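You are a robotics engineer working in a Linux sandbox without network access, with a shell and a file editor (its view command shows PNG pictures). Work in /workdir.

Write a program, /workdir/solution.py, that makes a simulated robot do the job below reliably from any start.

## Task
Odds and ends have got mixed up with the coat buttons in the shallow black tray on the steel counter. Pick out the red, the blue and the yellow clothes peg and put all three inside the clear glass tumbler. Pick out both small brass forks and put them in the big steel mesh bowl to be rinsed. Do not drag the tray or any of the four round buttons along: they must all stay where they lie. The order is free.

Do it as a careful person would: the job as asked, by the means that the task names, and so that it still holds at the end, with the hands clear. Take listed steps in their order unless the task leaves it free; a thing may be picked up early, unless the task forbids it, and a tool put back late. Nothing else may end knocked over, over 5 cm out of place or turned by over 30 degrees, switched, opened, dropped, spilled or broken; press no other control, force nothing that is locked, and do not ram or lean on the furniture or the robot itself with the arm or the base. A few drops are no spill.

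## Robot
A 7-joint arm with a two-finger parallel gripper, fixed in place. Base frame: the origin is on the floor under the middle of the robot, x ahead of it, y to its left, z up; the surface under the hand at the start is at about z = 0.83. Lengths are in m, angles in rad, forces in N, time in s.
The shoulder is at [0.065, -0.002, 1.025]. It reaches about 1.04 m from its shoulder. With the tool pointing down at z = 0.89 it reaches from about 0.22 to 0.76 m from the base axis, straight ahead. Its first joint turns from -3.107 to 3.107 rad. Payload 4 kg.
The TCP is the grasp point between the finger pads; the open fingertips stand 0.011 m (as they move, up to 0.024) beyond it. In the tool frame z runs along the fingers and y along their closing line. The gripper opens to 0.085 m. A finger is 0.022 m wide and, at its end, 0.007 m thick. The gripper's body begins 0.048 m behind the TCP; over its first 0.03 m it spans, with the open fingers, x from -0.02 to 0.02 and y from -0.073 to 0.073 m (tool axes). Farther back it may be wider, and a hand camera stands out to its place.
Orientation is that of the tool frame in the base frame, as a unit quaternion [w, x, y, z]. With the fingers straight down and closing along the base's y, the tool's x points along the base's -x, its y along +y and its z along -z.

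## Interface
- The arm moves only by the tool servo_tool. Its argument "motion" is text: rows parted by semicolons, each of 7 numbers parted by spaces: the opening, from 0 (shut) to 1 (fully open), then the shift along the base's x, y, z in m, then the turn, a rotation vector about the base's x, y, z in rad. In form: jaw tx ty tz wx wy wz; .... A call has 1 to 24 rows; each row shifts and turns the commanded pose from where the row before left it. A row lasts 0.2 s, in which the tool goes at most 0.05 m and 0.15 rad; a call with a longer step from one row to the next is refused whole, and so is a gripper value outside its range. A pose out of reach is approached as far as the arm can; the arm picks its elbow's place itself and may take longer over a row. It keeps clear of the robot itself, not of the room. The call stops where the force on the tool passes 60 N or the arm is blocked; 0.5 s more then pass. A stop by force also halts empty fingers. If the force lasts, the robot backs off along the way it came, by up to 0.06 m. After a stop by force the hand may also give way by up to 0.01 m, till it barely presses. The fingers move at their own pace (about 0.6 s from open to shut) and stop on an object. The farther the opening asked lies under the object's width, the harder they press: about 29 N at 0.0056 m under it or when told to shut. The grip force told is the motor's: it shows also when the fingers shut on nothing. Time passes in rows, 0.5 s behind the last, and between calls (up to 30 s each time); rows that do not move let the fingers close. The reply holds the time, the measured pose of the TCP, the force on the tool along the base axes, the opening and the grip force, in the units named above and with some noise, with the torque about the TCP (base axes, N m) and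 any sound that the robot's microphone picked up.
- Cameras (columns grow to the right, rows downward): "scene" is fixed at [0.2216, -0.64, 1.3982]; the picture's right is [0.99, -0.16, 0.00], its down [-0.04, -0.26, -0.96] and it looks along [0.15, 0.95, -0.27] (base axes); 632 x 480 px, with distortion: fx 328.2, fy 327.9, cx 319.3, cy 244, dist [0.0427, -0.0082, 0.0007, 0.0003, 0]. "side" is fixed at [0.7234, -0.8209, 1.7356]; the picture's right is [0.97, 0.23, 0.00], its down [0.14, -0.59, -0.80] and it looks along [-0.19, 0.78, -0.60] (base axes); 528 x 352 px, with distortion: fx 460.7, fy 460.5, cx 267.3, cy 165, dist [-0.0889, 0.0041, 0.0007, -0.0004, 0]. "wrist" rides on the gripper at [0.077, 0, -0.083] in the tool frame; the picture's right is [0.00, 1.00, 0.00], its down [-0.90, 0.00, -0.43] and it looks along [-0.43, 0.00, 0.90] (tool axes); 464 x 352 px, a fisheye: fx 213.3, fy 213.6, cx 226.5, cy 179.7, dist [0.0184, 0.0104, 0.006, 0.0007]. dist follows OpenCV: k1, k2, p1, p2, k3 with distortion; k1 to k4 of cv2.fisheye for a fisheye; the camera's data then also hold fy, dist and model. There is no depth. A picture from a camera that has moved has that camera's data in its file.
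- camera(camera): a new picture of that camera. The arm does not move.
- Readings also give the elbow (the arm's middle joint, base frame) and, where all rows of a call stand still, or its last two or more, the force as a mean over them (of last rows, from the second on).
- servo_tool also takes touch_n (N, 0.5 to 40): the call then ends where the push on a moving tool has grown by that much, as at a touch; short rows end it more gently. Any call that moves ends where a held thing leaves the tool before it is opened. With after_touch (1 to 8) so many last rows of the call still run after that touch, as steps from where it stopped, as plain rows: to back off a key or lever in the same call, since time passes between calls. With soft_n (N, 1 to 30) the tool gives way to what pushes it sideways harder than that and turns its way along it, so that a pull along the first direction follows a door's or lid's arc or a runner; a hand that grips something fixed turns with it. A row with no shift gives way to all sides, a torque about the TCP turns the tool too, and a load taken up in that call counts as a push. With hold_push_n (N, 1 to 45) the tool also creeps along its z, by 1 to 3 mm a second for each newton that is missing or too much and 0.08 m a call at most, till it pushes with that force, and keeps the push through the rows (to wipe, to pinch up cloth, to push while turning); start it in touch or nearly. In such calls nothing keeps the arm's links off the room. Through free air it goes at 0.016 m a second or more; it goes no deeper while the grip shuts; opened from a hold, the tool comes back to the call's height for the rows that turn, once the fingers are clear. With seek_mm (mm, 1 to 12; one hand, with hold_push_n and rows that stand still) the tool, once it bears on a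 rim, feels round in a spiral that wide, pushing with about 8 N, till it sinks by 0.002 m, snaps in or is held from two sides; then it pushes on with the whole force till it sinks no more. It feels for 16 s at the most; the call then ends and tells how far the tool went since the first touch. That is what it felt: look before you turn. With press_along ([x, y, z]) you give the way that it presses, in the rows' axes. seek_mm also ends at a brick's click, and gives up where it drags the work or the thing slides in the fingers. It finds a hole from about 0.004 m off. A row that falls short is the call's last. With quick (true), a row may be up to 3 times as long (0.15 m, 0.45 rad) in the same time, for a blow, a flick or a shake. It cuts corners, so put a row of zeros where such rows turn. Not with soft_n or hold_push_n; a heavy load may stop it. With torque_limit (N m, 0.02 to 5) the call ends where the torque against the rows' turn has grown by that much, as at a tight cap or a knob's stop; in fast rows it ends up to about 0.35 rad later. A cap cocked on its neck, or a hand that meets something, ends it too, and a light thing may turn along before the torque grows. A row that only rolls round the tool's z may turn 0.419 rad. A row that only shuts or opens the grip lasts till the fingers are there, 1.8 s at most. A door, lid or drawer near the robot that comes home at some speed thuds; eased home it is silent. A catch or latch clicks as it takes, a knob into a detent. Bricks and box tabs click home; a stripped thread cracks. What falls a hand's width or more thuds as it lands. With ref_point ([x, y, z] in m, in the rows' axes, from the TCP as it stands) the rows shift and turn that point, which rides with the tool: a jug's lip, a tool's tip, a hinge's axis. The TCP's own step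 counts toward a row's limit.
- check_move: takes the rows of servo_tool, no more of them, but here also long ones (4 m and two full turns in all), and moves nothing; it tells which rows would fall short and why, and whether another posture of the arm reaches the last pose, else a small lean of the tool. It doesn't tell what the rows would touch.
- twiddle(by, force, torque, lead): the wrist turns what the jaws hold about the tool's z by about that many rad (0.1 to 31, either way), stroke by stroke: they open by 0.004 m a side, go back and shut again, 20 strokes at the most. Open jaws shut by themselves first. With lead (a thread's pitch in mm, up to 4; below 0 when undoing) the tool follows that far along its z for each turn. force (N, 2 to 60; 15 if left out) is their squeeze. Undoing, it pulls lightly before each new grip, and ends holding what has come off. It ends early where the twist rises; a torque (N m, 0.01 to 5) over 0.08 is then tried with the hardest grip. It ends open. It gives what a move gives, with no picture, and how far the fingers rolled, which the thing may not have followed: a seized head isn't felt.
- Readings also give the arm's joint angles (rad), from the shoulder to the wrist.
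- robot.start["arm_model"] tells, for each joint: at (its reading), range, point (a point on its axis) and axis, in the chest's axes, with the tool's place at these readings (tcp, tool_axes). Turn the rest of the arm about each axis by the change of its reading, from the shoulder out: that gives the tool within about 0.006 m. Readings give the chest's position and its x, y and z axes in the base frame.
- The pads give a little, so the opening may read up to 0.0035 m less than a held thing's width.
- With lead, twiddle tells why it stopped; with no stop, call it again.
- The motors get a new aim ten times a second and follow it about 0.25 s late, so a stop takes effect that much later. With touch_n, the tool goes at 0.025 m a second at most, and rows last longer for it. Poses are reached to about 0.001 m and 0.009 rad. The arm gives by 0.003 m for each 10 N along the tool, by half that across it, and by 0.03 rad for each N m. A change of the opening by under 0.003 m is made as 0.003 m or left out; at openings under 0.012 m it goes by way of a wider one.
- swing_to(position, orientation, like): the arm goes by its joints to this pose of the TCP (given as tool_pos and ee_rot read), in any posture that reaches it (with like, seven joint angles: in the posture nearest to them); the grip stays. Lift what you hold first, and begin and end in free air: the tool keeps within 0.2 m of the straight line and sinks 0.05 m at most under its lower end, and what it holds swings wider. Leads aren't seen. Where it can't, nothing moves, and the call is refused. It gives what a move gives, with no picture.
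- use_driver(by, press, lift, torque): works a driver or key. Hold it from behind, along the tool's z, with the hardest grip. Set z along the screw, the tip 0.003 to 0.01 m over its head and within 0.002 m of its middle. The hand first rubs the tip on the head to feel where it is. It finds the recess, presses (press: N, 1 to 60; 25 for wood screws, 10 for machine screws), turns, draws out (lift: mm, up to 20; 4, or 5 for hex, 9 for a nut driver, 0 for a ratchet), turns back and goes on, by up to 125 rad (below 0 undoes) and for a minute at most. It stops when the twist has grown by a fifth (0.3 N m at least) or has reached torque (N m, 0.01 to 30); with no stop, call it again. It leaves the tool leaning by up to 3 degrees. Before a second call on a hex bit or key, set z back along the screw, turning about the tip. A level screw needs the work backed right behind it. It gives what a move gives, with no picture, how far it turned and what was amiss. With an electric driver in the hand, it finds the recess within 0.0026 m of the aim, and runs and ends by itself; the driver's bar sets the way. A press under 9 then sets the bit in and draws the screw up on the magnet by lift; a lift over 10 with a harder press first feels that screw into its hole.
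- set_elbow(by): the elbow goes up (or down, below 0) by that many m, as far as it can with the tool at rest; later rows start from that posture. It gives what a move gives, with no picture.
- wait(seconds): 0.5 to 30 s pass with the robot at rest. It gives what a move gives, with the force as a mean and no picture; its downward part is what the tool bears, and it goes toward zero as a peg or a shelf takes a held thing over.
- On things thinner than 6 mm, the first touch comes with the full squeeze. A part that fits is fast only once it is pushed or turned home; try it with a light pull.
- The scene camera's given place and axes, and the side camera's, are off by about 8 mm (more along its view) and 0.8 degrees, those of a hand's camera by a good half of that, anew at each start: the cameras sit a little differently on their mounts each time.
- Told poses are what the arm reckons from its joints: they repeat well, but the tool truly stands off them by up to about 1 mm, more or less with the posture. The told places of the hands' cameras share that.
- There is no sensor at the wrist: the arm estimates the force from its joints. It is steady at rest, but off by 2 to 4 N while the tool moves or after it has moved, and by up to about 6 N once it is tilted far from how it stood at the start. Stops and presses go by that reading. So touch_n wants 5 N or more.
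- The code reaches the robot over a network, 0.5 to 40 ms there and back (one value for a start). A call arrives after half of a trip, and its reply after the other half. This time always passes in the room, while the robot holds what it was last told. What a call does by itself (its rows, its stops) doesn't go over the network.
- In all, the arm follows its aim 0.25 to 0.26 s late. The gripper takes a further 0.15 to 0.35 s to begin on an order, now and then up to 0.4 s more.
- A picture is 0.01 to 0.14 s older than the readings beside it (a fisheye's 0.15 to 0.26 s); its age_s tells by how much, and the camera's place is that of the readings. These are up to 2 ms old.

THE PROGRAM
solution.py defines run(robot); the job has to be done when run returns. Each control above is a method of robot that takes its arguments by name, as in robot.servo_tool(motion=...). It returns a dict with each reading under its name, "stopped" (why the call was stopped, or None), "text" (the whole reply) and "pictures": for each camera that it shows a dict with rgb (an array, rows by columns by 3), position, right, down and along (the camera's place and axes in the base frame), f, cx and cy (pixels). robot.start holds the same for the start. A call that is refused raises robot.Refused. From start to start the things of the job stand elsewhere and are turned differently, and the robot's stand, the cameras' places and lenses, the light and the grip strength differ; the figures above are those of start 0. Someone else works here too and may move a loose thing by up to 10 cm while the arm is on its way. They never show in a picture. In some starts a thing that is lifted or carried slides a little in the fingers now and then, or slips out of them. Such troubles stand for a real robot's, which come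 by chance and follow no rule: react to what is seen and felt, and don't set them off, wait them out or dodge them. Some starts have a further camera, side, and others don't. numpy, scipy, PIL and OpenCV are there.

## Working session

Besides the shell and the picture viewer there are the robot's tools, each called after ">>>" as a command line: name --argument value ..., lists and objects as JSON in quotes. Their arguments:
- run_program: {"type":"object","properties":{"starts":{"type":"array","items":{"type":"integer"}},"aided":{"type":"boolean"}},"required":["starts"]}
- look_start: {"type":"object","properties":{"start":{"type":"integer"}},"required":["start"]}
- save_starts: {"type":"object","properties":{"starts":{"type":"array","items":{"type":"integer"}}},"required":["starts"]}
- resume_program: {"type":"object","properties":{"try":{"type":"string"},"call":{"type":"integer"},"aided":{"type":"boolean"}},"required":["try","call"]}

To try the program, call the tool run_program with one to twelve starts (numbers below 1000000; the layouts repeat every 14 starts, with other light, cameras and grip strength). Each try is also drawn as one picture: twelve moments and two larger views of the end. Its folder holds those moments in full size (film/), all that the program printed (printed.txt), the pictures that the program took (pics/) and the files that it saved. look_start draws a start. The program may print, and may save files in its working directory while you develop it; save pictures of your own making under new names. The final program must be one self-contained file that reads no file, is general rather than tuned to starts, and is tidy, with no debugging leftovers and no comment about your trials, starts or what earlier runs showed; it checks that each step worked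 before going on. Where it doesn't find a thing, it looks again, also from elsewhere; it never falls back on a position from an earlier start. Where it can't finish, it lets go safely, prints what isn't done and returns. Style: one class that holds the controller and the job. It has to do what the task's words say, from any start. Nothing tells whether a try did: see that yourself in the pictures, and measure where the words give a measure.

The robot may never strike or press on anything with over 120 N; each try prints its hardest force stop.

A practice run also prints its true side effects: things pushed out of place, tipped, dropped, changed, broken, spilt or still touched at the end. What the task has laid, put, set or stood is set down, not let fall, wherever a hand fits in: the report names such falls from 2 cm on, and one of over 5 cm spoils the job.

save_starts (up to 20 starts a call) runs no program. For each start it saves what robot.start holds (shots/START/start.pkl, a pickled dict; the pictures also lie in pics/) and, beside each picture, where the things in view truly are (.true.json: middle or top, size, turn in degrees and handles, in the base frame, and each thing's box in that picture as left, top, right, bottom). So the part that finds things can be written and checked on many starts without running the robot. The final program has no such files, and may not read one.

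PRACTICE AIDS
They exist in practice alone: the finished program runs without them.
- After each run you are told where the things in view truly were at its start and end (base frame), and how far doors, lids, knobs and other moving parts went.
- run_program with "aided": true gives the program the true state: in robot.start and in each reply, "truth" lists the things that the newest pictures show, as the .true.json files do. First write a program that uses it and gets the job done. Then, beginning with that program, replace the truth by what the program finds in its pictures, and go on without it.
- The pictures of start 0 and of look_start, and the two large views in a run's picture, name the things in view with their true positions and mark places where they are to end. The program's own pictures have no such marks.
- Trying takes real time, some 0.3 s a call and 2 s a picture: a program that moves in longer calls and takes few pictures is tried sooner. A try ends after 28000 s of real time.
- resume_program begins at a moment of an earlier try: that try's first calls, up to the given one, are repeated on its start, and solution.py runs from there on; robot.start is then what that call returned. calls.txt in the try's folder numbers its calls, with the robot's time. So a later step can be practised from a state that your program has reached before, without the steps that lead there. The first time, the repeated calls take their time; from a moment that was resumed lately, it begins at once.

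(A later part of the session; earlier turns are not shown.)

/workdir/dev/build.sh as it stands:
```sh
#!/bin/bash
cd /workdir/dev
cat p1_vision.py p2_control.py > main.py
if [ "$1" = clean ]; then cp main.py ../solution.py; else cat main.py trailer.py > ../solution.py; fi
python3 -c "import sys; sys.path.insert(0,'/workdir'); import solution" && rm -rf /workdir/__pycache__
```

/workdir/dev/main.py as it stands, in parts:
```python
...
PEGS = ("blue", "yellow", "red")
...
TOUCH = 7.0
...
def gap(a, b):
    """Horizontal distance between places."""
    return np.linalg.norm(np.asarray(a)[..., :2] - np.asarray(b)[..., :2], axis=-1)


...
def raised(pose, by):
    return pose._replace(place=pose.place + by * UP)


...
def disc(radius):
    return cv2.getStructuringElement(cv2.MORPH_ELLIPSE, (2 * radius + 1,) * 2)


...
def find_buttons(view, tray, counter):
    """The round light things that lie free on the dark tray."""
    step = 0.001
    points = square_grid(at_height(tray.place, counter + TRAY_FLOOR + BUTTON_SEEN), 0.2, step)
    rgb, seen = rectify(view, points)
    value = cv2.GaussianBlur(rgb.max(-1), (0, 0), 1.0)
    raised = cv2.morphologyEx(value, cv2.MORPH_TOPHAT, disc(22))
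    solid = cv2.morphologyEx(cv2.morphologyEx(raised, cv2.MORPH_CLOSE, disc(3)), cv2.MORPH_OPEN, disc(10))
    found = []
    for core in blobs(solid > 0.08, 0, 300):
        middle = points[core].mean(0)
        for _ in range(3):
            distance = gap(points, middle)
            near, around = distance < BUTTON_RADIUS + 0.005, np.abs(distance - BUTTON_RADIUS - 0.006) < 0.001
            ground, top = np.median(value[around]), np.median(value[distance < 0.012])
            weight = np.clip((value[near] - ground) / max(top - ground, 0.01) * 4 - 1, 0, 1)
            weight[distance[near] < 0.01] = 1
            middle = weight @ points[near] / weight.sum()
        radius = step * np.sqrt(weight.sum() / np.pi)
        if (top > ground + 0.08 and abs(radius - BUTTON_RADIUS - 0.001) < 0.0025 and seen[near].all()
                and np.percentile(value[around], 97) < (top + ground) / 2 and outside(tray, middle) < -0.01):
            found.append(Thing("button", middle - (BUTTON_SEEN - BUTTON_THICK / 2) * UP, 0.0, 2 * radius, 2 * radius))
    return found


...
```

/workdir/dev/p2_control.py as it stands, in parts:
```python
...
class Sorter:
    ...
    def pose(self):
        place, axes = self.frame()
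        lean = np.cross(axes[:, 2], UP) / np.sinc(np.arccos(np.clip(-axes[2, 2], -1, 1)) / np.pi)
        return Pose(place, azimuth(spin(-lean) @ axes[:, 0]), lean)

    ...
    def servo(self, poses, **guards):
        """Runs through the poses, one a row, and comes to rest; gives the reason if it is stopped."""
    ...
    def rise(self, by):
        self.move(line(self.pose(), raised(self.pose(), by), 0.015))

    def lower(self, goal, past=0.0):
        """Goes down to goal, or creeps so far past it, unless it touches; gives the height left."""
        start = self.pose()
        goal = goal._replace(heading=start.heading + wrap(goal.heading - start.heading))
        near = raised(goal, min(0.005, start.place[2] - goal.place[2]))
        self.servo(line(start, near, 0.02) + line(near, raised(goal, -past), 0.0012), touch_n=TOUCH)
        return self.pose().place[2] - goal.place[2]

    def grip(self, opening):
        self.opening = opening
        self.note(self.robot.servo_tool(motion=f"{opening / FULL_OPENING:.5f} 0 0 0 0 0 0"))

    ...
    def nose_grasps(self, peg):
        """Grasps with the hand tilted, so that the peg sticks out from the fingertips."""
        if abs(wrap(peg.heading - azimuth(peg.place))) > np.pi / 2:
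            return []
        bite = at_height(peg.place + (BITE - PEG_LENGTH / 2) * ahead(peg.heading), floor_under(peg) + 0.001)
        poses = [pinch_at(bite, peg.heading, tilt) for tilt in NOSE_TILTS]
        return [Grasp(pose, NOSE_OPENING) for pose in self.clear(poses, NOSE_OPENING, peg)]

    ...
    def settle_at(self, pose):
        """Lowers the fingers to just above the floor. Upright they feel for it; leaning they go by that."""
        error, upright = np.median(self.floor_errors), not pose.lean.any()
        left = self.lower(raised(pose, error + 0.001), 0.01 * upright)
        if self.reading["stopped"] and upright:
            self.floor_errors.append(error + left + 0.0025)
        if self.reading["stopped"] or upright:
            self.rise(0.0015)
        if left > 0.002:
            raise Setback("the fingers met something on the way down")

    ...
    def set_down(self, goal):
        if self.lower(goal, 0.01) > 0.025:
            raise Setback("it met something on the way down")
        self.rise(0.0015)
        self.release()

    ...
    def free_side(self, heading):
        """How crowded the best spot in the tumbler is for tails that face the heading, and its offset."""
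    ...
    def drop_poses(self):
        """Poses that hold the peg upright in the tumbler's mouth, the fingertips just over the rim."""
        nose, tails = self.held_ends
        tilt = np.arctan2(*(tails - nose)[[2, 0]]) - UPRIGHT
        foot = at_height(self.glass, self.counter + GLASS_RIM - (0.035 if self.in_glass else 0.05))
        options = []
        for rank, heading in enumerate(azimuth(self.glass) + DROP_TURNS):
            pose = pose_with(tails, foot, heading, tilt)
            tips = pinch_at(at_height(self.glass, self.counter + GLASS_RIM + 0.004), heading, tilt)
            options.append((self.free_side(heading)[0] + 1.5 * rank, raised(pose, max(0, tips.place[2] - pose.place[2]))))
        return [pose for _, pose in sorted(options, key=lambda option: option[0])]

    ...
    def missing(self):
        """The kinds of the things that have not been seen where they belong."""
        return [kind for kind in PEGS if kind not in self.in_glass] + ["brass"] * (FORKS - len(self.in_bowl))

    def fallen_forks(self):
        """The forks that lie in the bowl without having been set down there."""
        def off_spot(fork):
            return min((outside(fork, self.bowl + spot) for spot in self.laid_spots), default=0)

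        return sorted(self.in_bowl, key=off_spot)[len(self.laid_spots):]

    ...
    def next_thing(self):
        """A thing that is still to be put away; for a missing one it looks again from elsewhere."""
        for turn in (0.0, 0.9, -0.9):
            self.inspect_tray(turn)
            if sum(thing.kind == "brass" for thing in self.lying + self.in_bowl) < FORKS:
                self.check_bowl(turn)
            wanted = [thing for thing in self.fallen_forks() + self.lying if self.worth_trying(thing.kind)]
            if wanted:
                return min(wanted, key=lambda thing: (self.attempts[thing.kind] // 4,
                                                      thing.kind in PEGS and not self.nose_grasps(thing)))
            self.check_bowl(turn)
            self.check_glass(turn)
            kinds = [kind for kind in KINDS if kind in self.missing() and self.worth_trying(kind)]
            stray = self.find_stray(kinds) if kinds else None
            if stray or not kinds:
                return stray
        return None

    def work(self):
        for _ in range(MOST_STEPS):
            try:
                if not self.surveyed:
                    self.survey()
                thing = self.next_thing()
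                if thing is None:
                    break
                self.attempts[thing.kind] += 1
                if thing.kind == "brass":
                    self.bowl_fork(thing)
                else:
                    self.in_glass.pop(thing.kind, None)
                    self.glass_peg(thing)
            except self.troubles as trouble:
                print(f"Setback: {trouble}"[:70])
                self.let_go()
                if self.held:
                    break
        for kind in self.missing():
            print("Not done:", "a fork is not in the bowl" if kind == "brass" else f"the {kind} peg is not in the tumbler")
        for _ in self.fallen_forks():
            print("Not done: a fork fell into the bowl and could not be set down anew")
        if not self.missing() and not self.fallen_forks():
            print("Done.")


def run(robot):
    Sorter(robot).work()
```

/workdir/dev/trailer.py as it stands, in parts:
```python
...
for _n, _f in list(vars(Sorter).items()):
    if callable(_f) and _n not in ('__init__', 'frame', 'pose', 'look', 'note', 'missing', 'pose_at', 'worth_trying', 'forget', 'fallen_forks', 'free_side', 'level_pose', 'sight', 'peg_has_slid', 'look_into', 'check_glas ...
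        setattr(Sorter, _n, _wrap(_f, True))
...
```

View /workdir/dev/m.png

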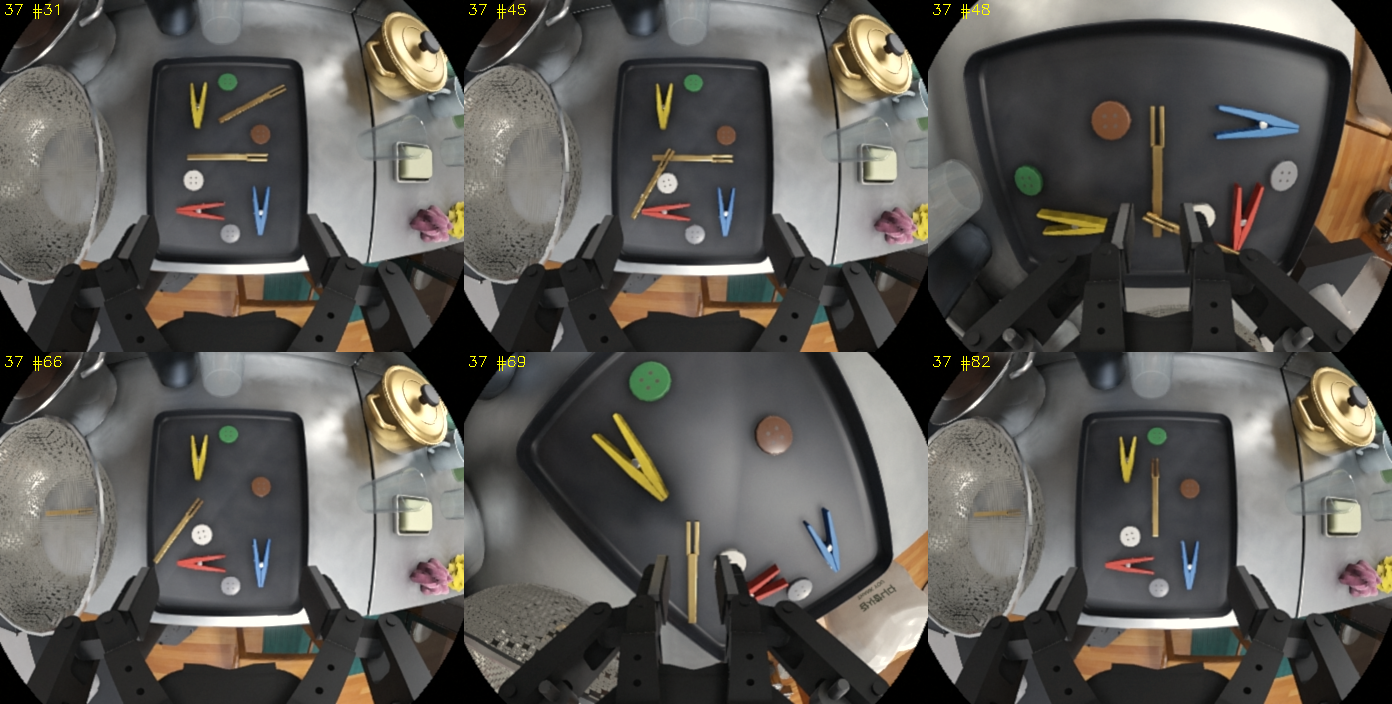

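```bash
cd /workdir && f(){ sed -n "/#$2 /,/#$3 /p" runs/$1/debug.txt | grep -E "#[0-9]+ (servo|swing|check)|^ *! |view[0-9]+ brass" | sed -E 's/^ +//' | cut -c1-200; echo; }; f 032_start32 58 66; f 032_start31 53 62; grep -E "view[0-9]+ brass" runs/032_start33/debug.txt | head -7 | sed -E 's/^ +//' | cut -c1-150
```

```text
#58 servo5 t98.9 [0.4241, 0.5745, 0.909] F[-0.5, 1.1, -0.6] w0.0100 g27 q[1.1, 1.1, 0.4, 0.6, -0.4, 1.6, -0.4] 
#60 servo21 t104.0 [0.4088, 0.5686, 1.0038] F[-0.1, 0.9, -0.8] w0.0000 g22 q[0.9, 1.1, -1.2, 0.3, 1.0, 1.9, -0.7] heard: thud stopped in row 7: the held thing left the tool
! approach: Setback('it slipped out of the fingers')
! bowl_fork: Setback('it slipped out of the fingers')
#61 servo1 t105.1 [0.4087, 0.5686, 1.0041] F[-0.2, 0.9, -1.0] w0.0200 g0 q[0.9, 1.1, -1.2, 0.3, 1.0, 1.9, -0.7] 
#62 servo5 t106.2 [0.4079, 0.5677, 1.0312] F[-0.2, 0.5, -0.4] w0.0200 g0 q[1.0, 1.1, -1.1, 0.0, 1.1, 2.0, -0.5] out of reach, approached as far as the arm can: row 3 (row 3: joint 4 at its end (1 is a
! release: Setback('the move fell short')
#63 servo1 t107.0 [0.4079, 0.5677, 1.0313] F[-0.2, 0.3, -0.4] w0.0200 g0 q[1.0, 1.1, -1.1, 0.0, 1.1, 2.0, -0.5] 
#65 servo16 t111.8 [0.3852, 0.4263, 1.0419] F[0.4, 0.6, -0.4] w0.0853 g0 q[0.0, 1.0, -1.8, 1.5, 1.1, 1.4, -0.1] 

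#53 servo20 t89.8 [0.4902, -0.3835, 0.9088] F[0.8, 0.0, 0.9] w0.0284 g0 q[-0.3, 0.8, 0.8, 1.2, -0.6, 1.3, -0.4] 
find_things view54 brass -> (brass([0.4901 -0.3840 0.8358] -90 L122 W11))
#55 servo17 t93.8 [0.4909, -0.3841, 0.8619] F[-0.3, 0.6, 1.1] w0.0204 g0 q[-0.3, 0.9, 0.8, 1.3, -0.6, 1.2, -0.4] stopped in row 11: TOUCH
#56 servo2 t94.7 [0.4902, -0.3841, 0.863] F[-0.1, 0.4, 0.0] w0.0204 g0 q[-0.3, 0.9, 0.8, 1.3, -0.6, 1.2, -0.4] 
#57 servo1 t95.8 [0.4902, -0.3841, 0.863] F[0.0, 0.3, 0.0] w0.0000 g28 q[-0.3, 0.9, 0.8, 1.3, -0.6, 1.2, -0.4] 
! pick: Setback('the fingers did not get hold of it')
! bowl_fork: Setback('the fingers did not get hold of it')
#58 servo1 t96.9 [0.4902, -0.3841, 0.863] F[-0.1, 0.2, 0.0] w0.0200 g0 q[-0.3, 0.9, 0.8, 1.3, -0.6, 1.2, -0.4] 
#59 servo5 t98.4 [0.4903, -0.384, 0.9133] F[-0.2, 0.3, -1.3] w0.0200 g0 q[-0.3, 0.8, 0.8, 1.2, -0.6, 1.3, -0.4] 
#61 servo20 t103.7 [0.4276, -0.3854, 1.0427] F[0.3, -0.2, 0.2] w0.0853 g0 q[-0.7, 0.4, 0.4, 1.5, -0.6, 1.1, 1.3] 

find_things view24 brass -> ()
find_things view30 brass -> (brass([0.5487 0.1462 0.8363] -45 L121 W13), brass([0.6381 0.1789 0.8363] -15 L122 W13))
find_things view33 brass -> (brass([0.5471 0.1463 0.8363] -45 L124 W11), brass([0.6373 0.1794 0.8363] -15 L124 W12))
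find_things view48 brass -> (brass([0.3642 0.3238 0.8373] 130 L120 W10))
find_things view51 brass -> (brass([0.6384 0.1787 0.8363] -15 L122 W13))
find_things view54 brass -> (brass([0.6354 0.1775 0.8363] -15 L124 W11))
find_things view69 brass -> (brass([0.3335 0.3020 0.8373] -15 L150 W11), brass([0.3640 0.3248 0.8373] 130 L119 W10))
```

```bash
cd /workdir/dev && cp p1_vision.py p1_v32.bak && cp p2_control.py p2_v32.bak && python3 - <<'E'
s=open('p2_control.py').read()
def rep(a,b):
    global s
    assert s.count(a)==1,(a,s.count(a))
    s=s.replace(a,b)
rep('''from elsewhere."""
        for turn in (0.0, 0.9, -0.9):
''','''from elsewhere."""
        earlier = self.lying

        def rank(thing):
            """What keeps failing or lies awkwardly comes last; what has just fallen lies on top."""
            return (self.attempts[thing.kind] // 4, thing.kind in PEGS and not self.nose_grasps(thing),
                    any(gap(thing.place, other.place) < 0.005 for other in earlier))

        for turn in (0.0, 0.9, -0.9):
''')
rep('''                return min(wanted, key=lambda thing: (self.attempts[thing.kind] // 4,
                                                      thing.kind in PEGS and not self.nose_grasps(thing)))
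''','''                return min(wanted, key=rank)
''')
rep('''            options.append((self.free_side(heading)[0] + 1.5 * rank, raised(pose, max(0, tips.place[2] - pose.place[2]))))
''','''            cost = self.free_side(heading)[0] + 1.5 * rank
            options.append((cost, raised(pose, max(0, tips.place[2] - pose.place[2]))))
''')
old=s[s.index('        for kind in self.missing():\n            print("Not done:"'):s.index('\n\ndef run(robot):')]
rep(old,'''        self.report()

    def report(self):
        left = ["a fork is not in the bowl" if kind == "brass" else f"the {kind} peg is not in the tumbler"
                for kind in self.missing()]
        left += ["a fork fell into the bowl and was not set down"] * len(self.fallen_forks())
        print(f"Not done: {'; '.join(left)}." if left else "Done.")
''')
open('p2_control.py','w').write(s)
s=open('p1_vision.py').read()
rep('''    raised = cv2.morphologyEx(value, cv2.MORPH_TOPHAT, disc(22))
    solid = cv2.morphologyEx(cv2.morphologyEx(raised, cv2.MORPH_CLOSE''','''    lighter = cv2.morphologyEx(value, cv2.MORPH_TOPHAT, disc(22))
    solid = cv2.morphologyEx(cv2.morphologyEx(lighter, cv2.MORPH_CLOSE''')
open('p1_vision.py','w').write(s)
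t=open('trailer.py').read()
t=t.replace("'missing', 'pose_at',","'missing', 'report', 'pose_at',")
open('trailer.py','w').write(t)
E
./build.sh; awk 'length>120{print FILENAME": "FNR": "length}' main.py; python3 - <<'E'
import ast,re,collections
src=open('/workdir/dev/main.py').read(); t=ast.parse(src)
names=set()
for n in t.body:
    if isinstance(n,(ast.FunctionDef,ast.ClassDef)):
        names.add(n.name)
        if isinstance(n,ast.ClassDef): names|={m.name for m in n.body if isinstance(m,ast.FunctionDef)}
    elif isinstance(n,ast.Assign): names|={x.id for tg in n.targets for x in ast.walk(tg) if isinstance(x,ast.Name)}
    elif isinstance(n,(ast.Import,ast.ImportFrom)): names|={a.asname or a.name for a in n.names}
print('used once:',[n for n in names if len(re.findall(r'\b'+n+r'\b',src))<2], len(src.split('\n')))
E
```

```text
used once: ['__init__'] 1172
```

>>> run_program --starts '[38]'

```text
start 38: the program ran to its end; ended at 280 s after 168 calls; force stops 0; side effects: none; picture: runs/033_start38/film.png
truly, at the start (base frame, m): red clothes peg middle [0.459, 0.112, 0.839], turned -45.0 degrees; glass tumbler middle [0.627, -0.096, 0.885], turned -7.0 degrees; blue clothes peg middle [0.531, 0.049, 0.839], turned 45.0 degrees; yellow clothes peg middle [0.577, 0.229, 0.839], turned 45.0 degrees; brass fruit fork middle [0.636, 0.177, 0.836], turned -15.0 degrees; mesh rinsing bowl middle [0.329, 0.329, 0.893], turned -45.0 degrees; brass fruit fork middle [0.548, 0.145, 0.836], turned -45.0 degrees; grey coat button middle [0.47, 0.06, 0.837], turned -45.0 degrees; white coat button middle [0.488, 0.156, 0.837], turned -45.0 degrees; brown coat button middle [0.608, 0.135, 0.837], turned -45.0 degrees; green coat button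 middle [0.633, 0.23, 0.837], turned -45.0 degrees; blue clothes peg one arm middle [0.522, 0.056, 0.839], turned to -0.0 degrees (shut 0.0, open 24.0); red clothes peg one arm middle [0.466, 0.122, 0.839], turned to -0.0 degrees (shut 0.0, open 24.0)
truly, at the end (base frame, m): red clothes peg middle [0.638, -0.096, 0.871], turned -165.0 degrees; glass tumbler middle [0.626, -0.096, 0.885], turned -7.0 degrees; blue clothes peg middle [0.626, -0.078, 0.871], turned -32.0 degrees; yellow clothes peg middle [0.611, -0.094, 0.871], turned 49.0 degrees; brass fruit fork middle [0.315, 0.304, 0.837], turned -15.0 degrees; mesh rinsing bowl middle [0.329, 0.329, 0.893], turned -45.0 degrees; brass fruit fork middle [0.341, 0.348, 0.837], turned -45.0 degrees; grey coat button middle [0.47, 0.06, 0.837], turned -45.0 degrees; white coat button middle [0.488, 0.156, 0.837], turned -45.0 degrees; brown coat button middle [0.608, 0.135, 0.837], turned -45.0 degrees; green coat button middle [0.633, 0.23, 0.837], turned -45.0 degrees; yellow clothes peg one arm middle [0.619, -0.103, 0.872], turned to -0.0 degrees (shut 0.0, open 24.0); blue clothes peg one arm middle [0.619, -0.088, 0.873], turned to -0.0 degrees (shut 0.0, open 24.0); red clothes peg one arm middle [0.635, -0.108, 0.872], turned to -0.0 degrees (shut 0.0, open 24.0); pink scouring wad middle [0.752, -0.231, 0.858]; dish soap block middle [0.799, -0.106, 0.848], turned -45.0 degrees
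truly, parts that move: blue clothes peg one arm turns from 0 (shut) to 24 (open) degrees: -0 at the start, -0 to -0 on the way, -0 at the end; red clothes peg one arm turns from 0 (shut) to 24 (open) degrees: -0 at the start, -0 to -0 on the way, -0 at the end; yellow clothes peg one arm turns from 0 (shut) to 24 (open) degrees: -0 at the start, -0 to -0 on the way, -0 at the end
Setback: it met something on the way down
Done.
```

```bash
cd /workdir && grep -B14 -A22 -m1 "! set_down" runs/033_start38/debug.txt | grep -E "#[0-9]+ (servo|swing|check)|^ *! |> (let_go|lay_in|set_down|release|settle)" | sed -E 's/^ +//' | cut -c1-170; python3 - <<'E'
import re,glob
# guarded descents that stopped in their first rows
for f in sorted(glob.glob('/workdir/runs/0[123]*/debug.txt')):
    L=open(f).read().split('\n')
    for i,l in enumerate(L):
        m=re.search(r'#(\d+) servo(\d+) .*F(\[[^\]]*\]).*stopped in row (\d+): TOUCH',l)
        if m and int(m.group(4))<=6: print(f.split('/')[3],m.groups(),L[i+1].strip()[:12],L[i-2].strip()[:14])
E
```

```text
#125 servo17 t213.1 [0.4505, 0.1302, 0.8577] F[0.7, -1.6, 2.9] w0.0249 g0 q[0.5, 0.5, 0.2, 1.9, -0.2, 0.8, -1.0] stopped in row 13: TOUCH
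#126 servo2 t214.0 [0.4504, 0.1299, 0.8591] F[1.1, -1.5, 0.5] w0.0249 g0 q[0.5, 0.5, 0.2, 1.9, -0.2, 0.8, -1.0] 
#127 servo1 t215.5 [0.4504, 0.1299, 0.8591] F[1.2, -1.5, 0.7] w0.0171 g32 q[0.5, 0.5, 0.2, 1.9, -0.2, 0.8, -1.0] 
#128 servo5 t217.1 [0.4506, 0.1296, 0.9093] F[-1.1, -1.1, -0.5] w0.0171 g32 q[0.5, 0.4, 0.3, 1.8, -0.1, 0.9, -1.0] 
> lay_in_tray 
#130 servo20 t222.0 [0.5362, 0.0467, 0.9102] F[-3.9, -2.1, 1.0] w0.0171 g31 q[0.0, 0.5, -0.1, 1.6, 0.1, 1.0, 0.6] 
> set_down  P([0.5358 0.0473 0.8603] 45 0)
#131 servo17 t223.5 [0.5358, 0.0468, 0.8962] F[0.6, -0.1, 0.3] w0.0171 g32 q[0.0, 0.6, -0.1, 1.6, 0.1, 1.0, 0.6] stopped in row 2: TOUCH
! set_down: Setback('it met something on the way down')
! lay_in_tray: Setback('it met something on the way down')
! glass_peg: Setback('it met something on the way down')
> let_go 
> lay_in_tray 
#133 servo6 t225.7 [0.5356, 0.0482, 0.9105] F[-0.2, -3.1, -0.8] w0.0171 g32 q[0.0, 0.5, -0.1, 1.6, 0.1, 1.0, 0.6] 
> set_down  P([0.5358 0.0473 0.8603] 45 0)
#134 servo17 t229.8 [0.5366, 0.047, 0.8593] F[-1.4, -2.1, 2.1] w0.0171 g31 q[0.0, 0.6, -0.1, 1.7, 0.1, 0.9, 0.6] stopped in row 12: TOUCH
#135 servo2 t230.7 [0.5362, 0.0473, 0.8603] F[-0.8, -1.8, 1.9] w0.0171 g32 q[0.0, 0.6, -0.1, 1.7, 0.1, 0.9, 0.6] 
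> release 
#136 servo1 t231.8 [0.5362, 0.0473, 0.8604] F[-0.5, -1.5, 2.0] w0.0261 g0 q[0.0, 0.6, -0.1, 1.7, 0.1, 0.9, 0.6] 
#137 servo5 t233.3 [0.5362, 0.0468, 0.9108] F[-0.6, -2.2, 0.0] w0.0261 g0 q[0.0, 0.5, -0.1, 1.6, 0.1, 1.0, 0.6] 
#139 servo10 t236.7 [0.5026, 0.099, 1.043] F[-1.9, -2.5, -1.5] w0.0853 g0 q[-0.2, 0.2, -0.3, 1.8, -0.3, 0.9, 0.9] 
013_start24 ('155', '18', '[-1.6, -0.1, 3.1]', '1') < 0.2415 > lay_below
017_start22 ('38', '17', '[-0.9, 2.4, -2.4]', '4') < 0.0097 > set_down  P(
017_start22 ('53', '17', '[-0.6, 2.0, -1.2]', '5') < 0.0054 > set_down  P(
017_start22 ('68', '17', '[1.4, 0.8, -1.6]', '5') < 0.0046 > set_down  P(
017_start22 ('82', '17', '[1.1, 1.6, -0.2]', '4') < 0.0117 > set_down  P(
033_start38 ('131', '17', '[0.6, -0.1, 0.3]', '2') < 0.0359 > set_down  P(
```

```bash
cd /workdir/dev && python3 - <<'E'
s=open('p2_control.py').read()
def rep(a,b):
    global s
    assert s.count(a)==1,(a,s.count(a))
    s=s.replace(a,b)
rep('''    def grip(self, opening):''','''    def feel_for(self, goal):
        """Lowers till it touches near goal. The force is only estimated, so an early touch has to come twice."""
        left = self.lower(goal, 0.01)
        if left > 0.001:
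            self.rise(0.003)
            left = self.lower(goal, 0.01)
        return left

    def grip(self, opening):''')
rep('''        left = self.lower(raised(pose, error + 0.001), 0.01 * upright)
''','''        goal = raised(pose, error + 0.001)
        left = self.feel_for(goal) if upright else self.lower(goal)
''')
rep('''        if self.lower(goal, 0.01) > 0.025:''','''        if self.feel_for(goal) > 0.025:''')
open('p2_control.py','w').write(s)
E
./build.sh; awk 'length>120{print FILENAME": "FNR": "length}' main.py
```

```text
(no output)
```

>>> run_program --starts '[39]'

```text
start 39: the program ran to its end; ended at 280 s after 166 calls; force stops 0; side effects: none; picture: runs/034_start39/film.png
truly, at the start (base frame, m): red clothes peg middle [0.494, 0.077, 0.839], turned -45.0 degrees; glass tumbler middle [0.696, -0.053, 0.885], turned -161.0 degrees; blue clothes peg middle [0.567, 0.013, 0.839], turned 45.0 degrees; yellow clothes peg middle [0.613, 0.193, 0.839], turned 45.0 degrees; brass fruit fork middle [0.672, 0.141, 0.836], turned -15.0 degrees; mesh rinsing bowl middle [0.364, 0.293, 0.893], turned -45.0 degrees; brass fruit fork middle [0.583, 0.11, 0.836], turned -45.0 degrees; grey coat button middle [0.506, 0.025, 0.837], turned -45.0 degrees; white coat button middle [0.523, 0.12, 0.837], turned -45.0 degrees; brown coat button middle [0.643, 0.099, 0.837], turned -45.0 degrees; green coat button middle [0.668, 0.194, 0.837], turned -45.0 degrees; red clothes peg one arm middle [0.502, 0.086, 0.839], turned to -0.0 degrees (shut 0.0, open 24.0); blue clothes peg one arm middle [0.557, 0.021, 0.839], turned to -0.0 degrees (shut 0.0, open 24.0); baking tray middle [0.583, 0.11, 0.842], turned 45.0 degrees
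truly, at the end (base frame, m): red clothes peg middle [0.682, -0.055, 0.871], turned 23.0 degrees; glass tumbler middle [0.696, -0.053, 0.885], turned -161.0 degrees; blue clothes peg middle [0.701, -0.039, 0.871], turned -39.0 degrees; yellow clothes peg middle [0.708, -0.054, 0.871], turned -6.0 degrees; brass fruit fork middle [0.352, 0.272, 0.837], turned -16.0 degrees; mesh rinsing bowl middle [0.364, 0.293, 0.893], turned -45.0 degrees; brass fruit fork middle [0.377, 0.313, 0.837], turned -46.0 degrees; grey coat button middle [0.506, 0.025, 0.837], turned -45.0 degrees; white coat button middle [0.523, 0.12, 0.837], turned -45.0 degrees; brown coat button middle [0.643, 0.099, 0.837], turned -45.0 degrees; green coat button middle [0.668, 0.194, 0.837], turned -45.0 degrees; red clothes peg one arm middle [0.69, -0.063, 0.872], turned to -0.0 degrees (shut 0.0, open 24.0); blue clothes peg one arm middle [0.693, -0.048, 0.872], turned to -0.0 degrees (shut 0.0, open 24.0); yellow clothes peg one arm middle [0.704, -0.066, 0.872], turned to -0.0 degrees (shut 0.0, open 24.0); baking tray middle [0.583, 0.11, 0.842], turned 45.0 degrees; dish soap block middle [0.834, -0.141, 0.848], turned -45.0 degrees
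truly, parts that move: red clothes peg one arm turns from 0 (shut) to 24 (open) degrees: -0 at the start, -0 to -0 on the way, -0 at the end; blue clothes peg one arm turns from 0 (shut) to 24 (open) degrees: -0 at the start, -0 to -0 on the way, -0 at the end; yellow clothes peg one arm turns from 0 (shut) to 24 (open) degrees: -0 at the start, -0 to -0 on the way, -0 at the end
Done.
```

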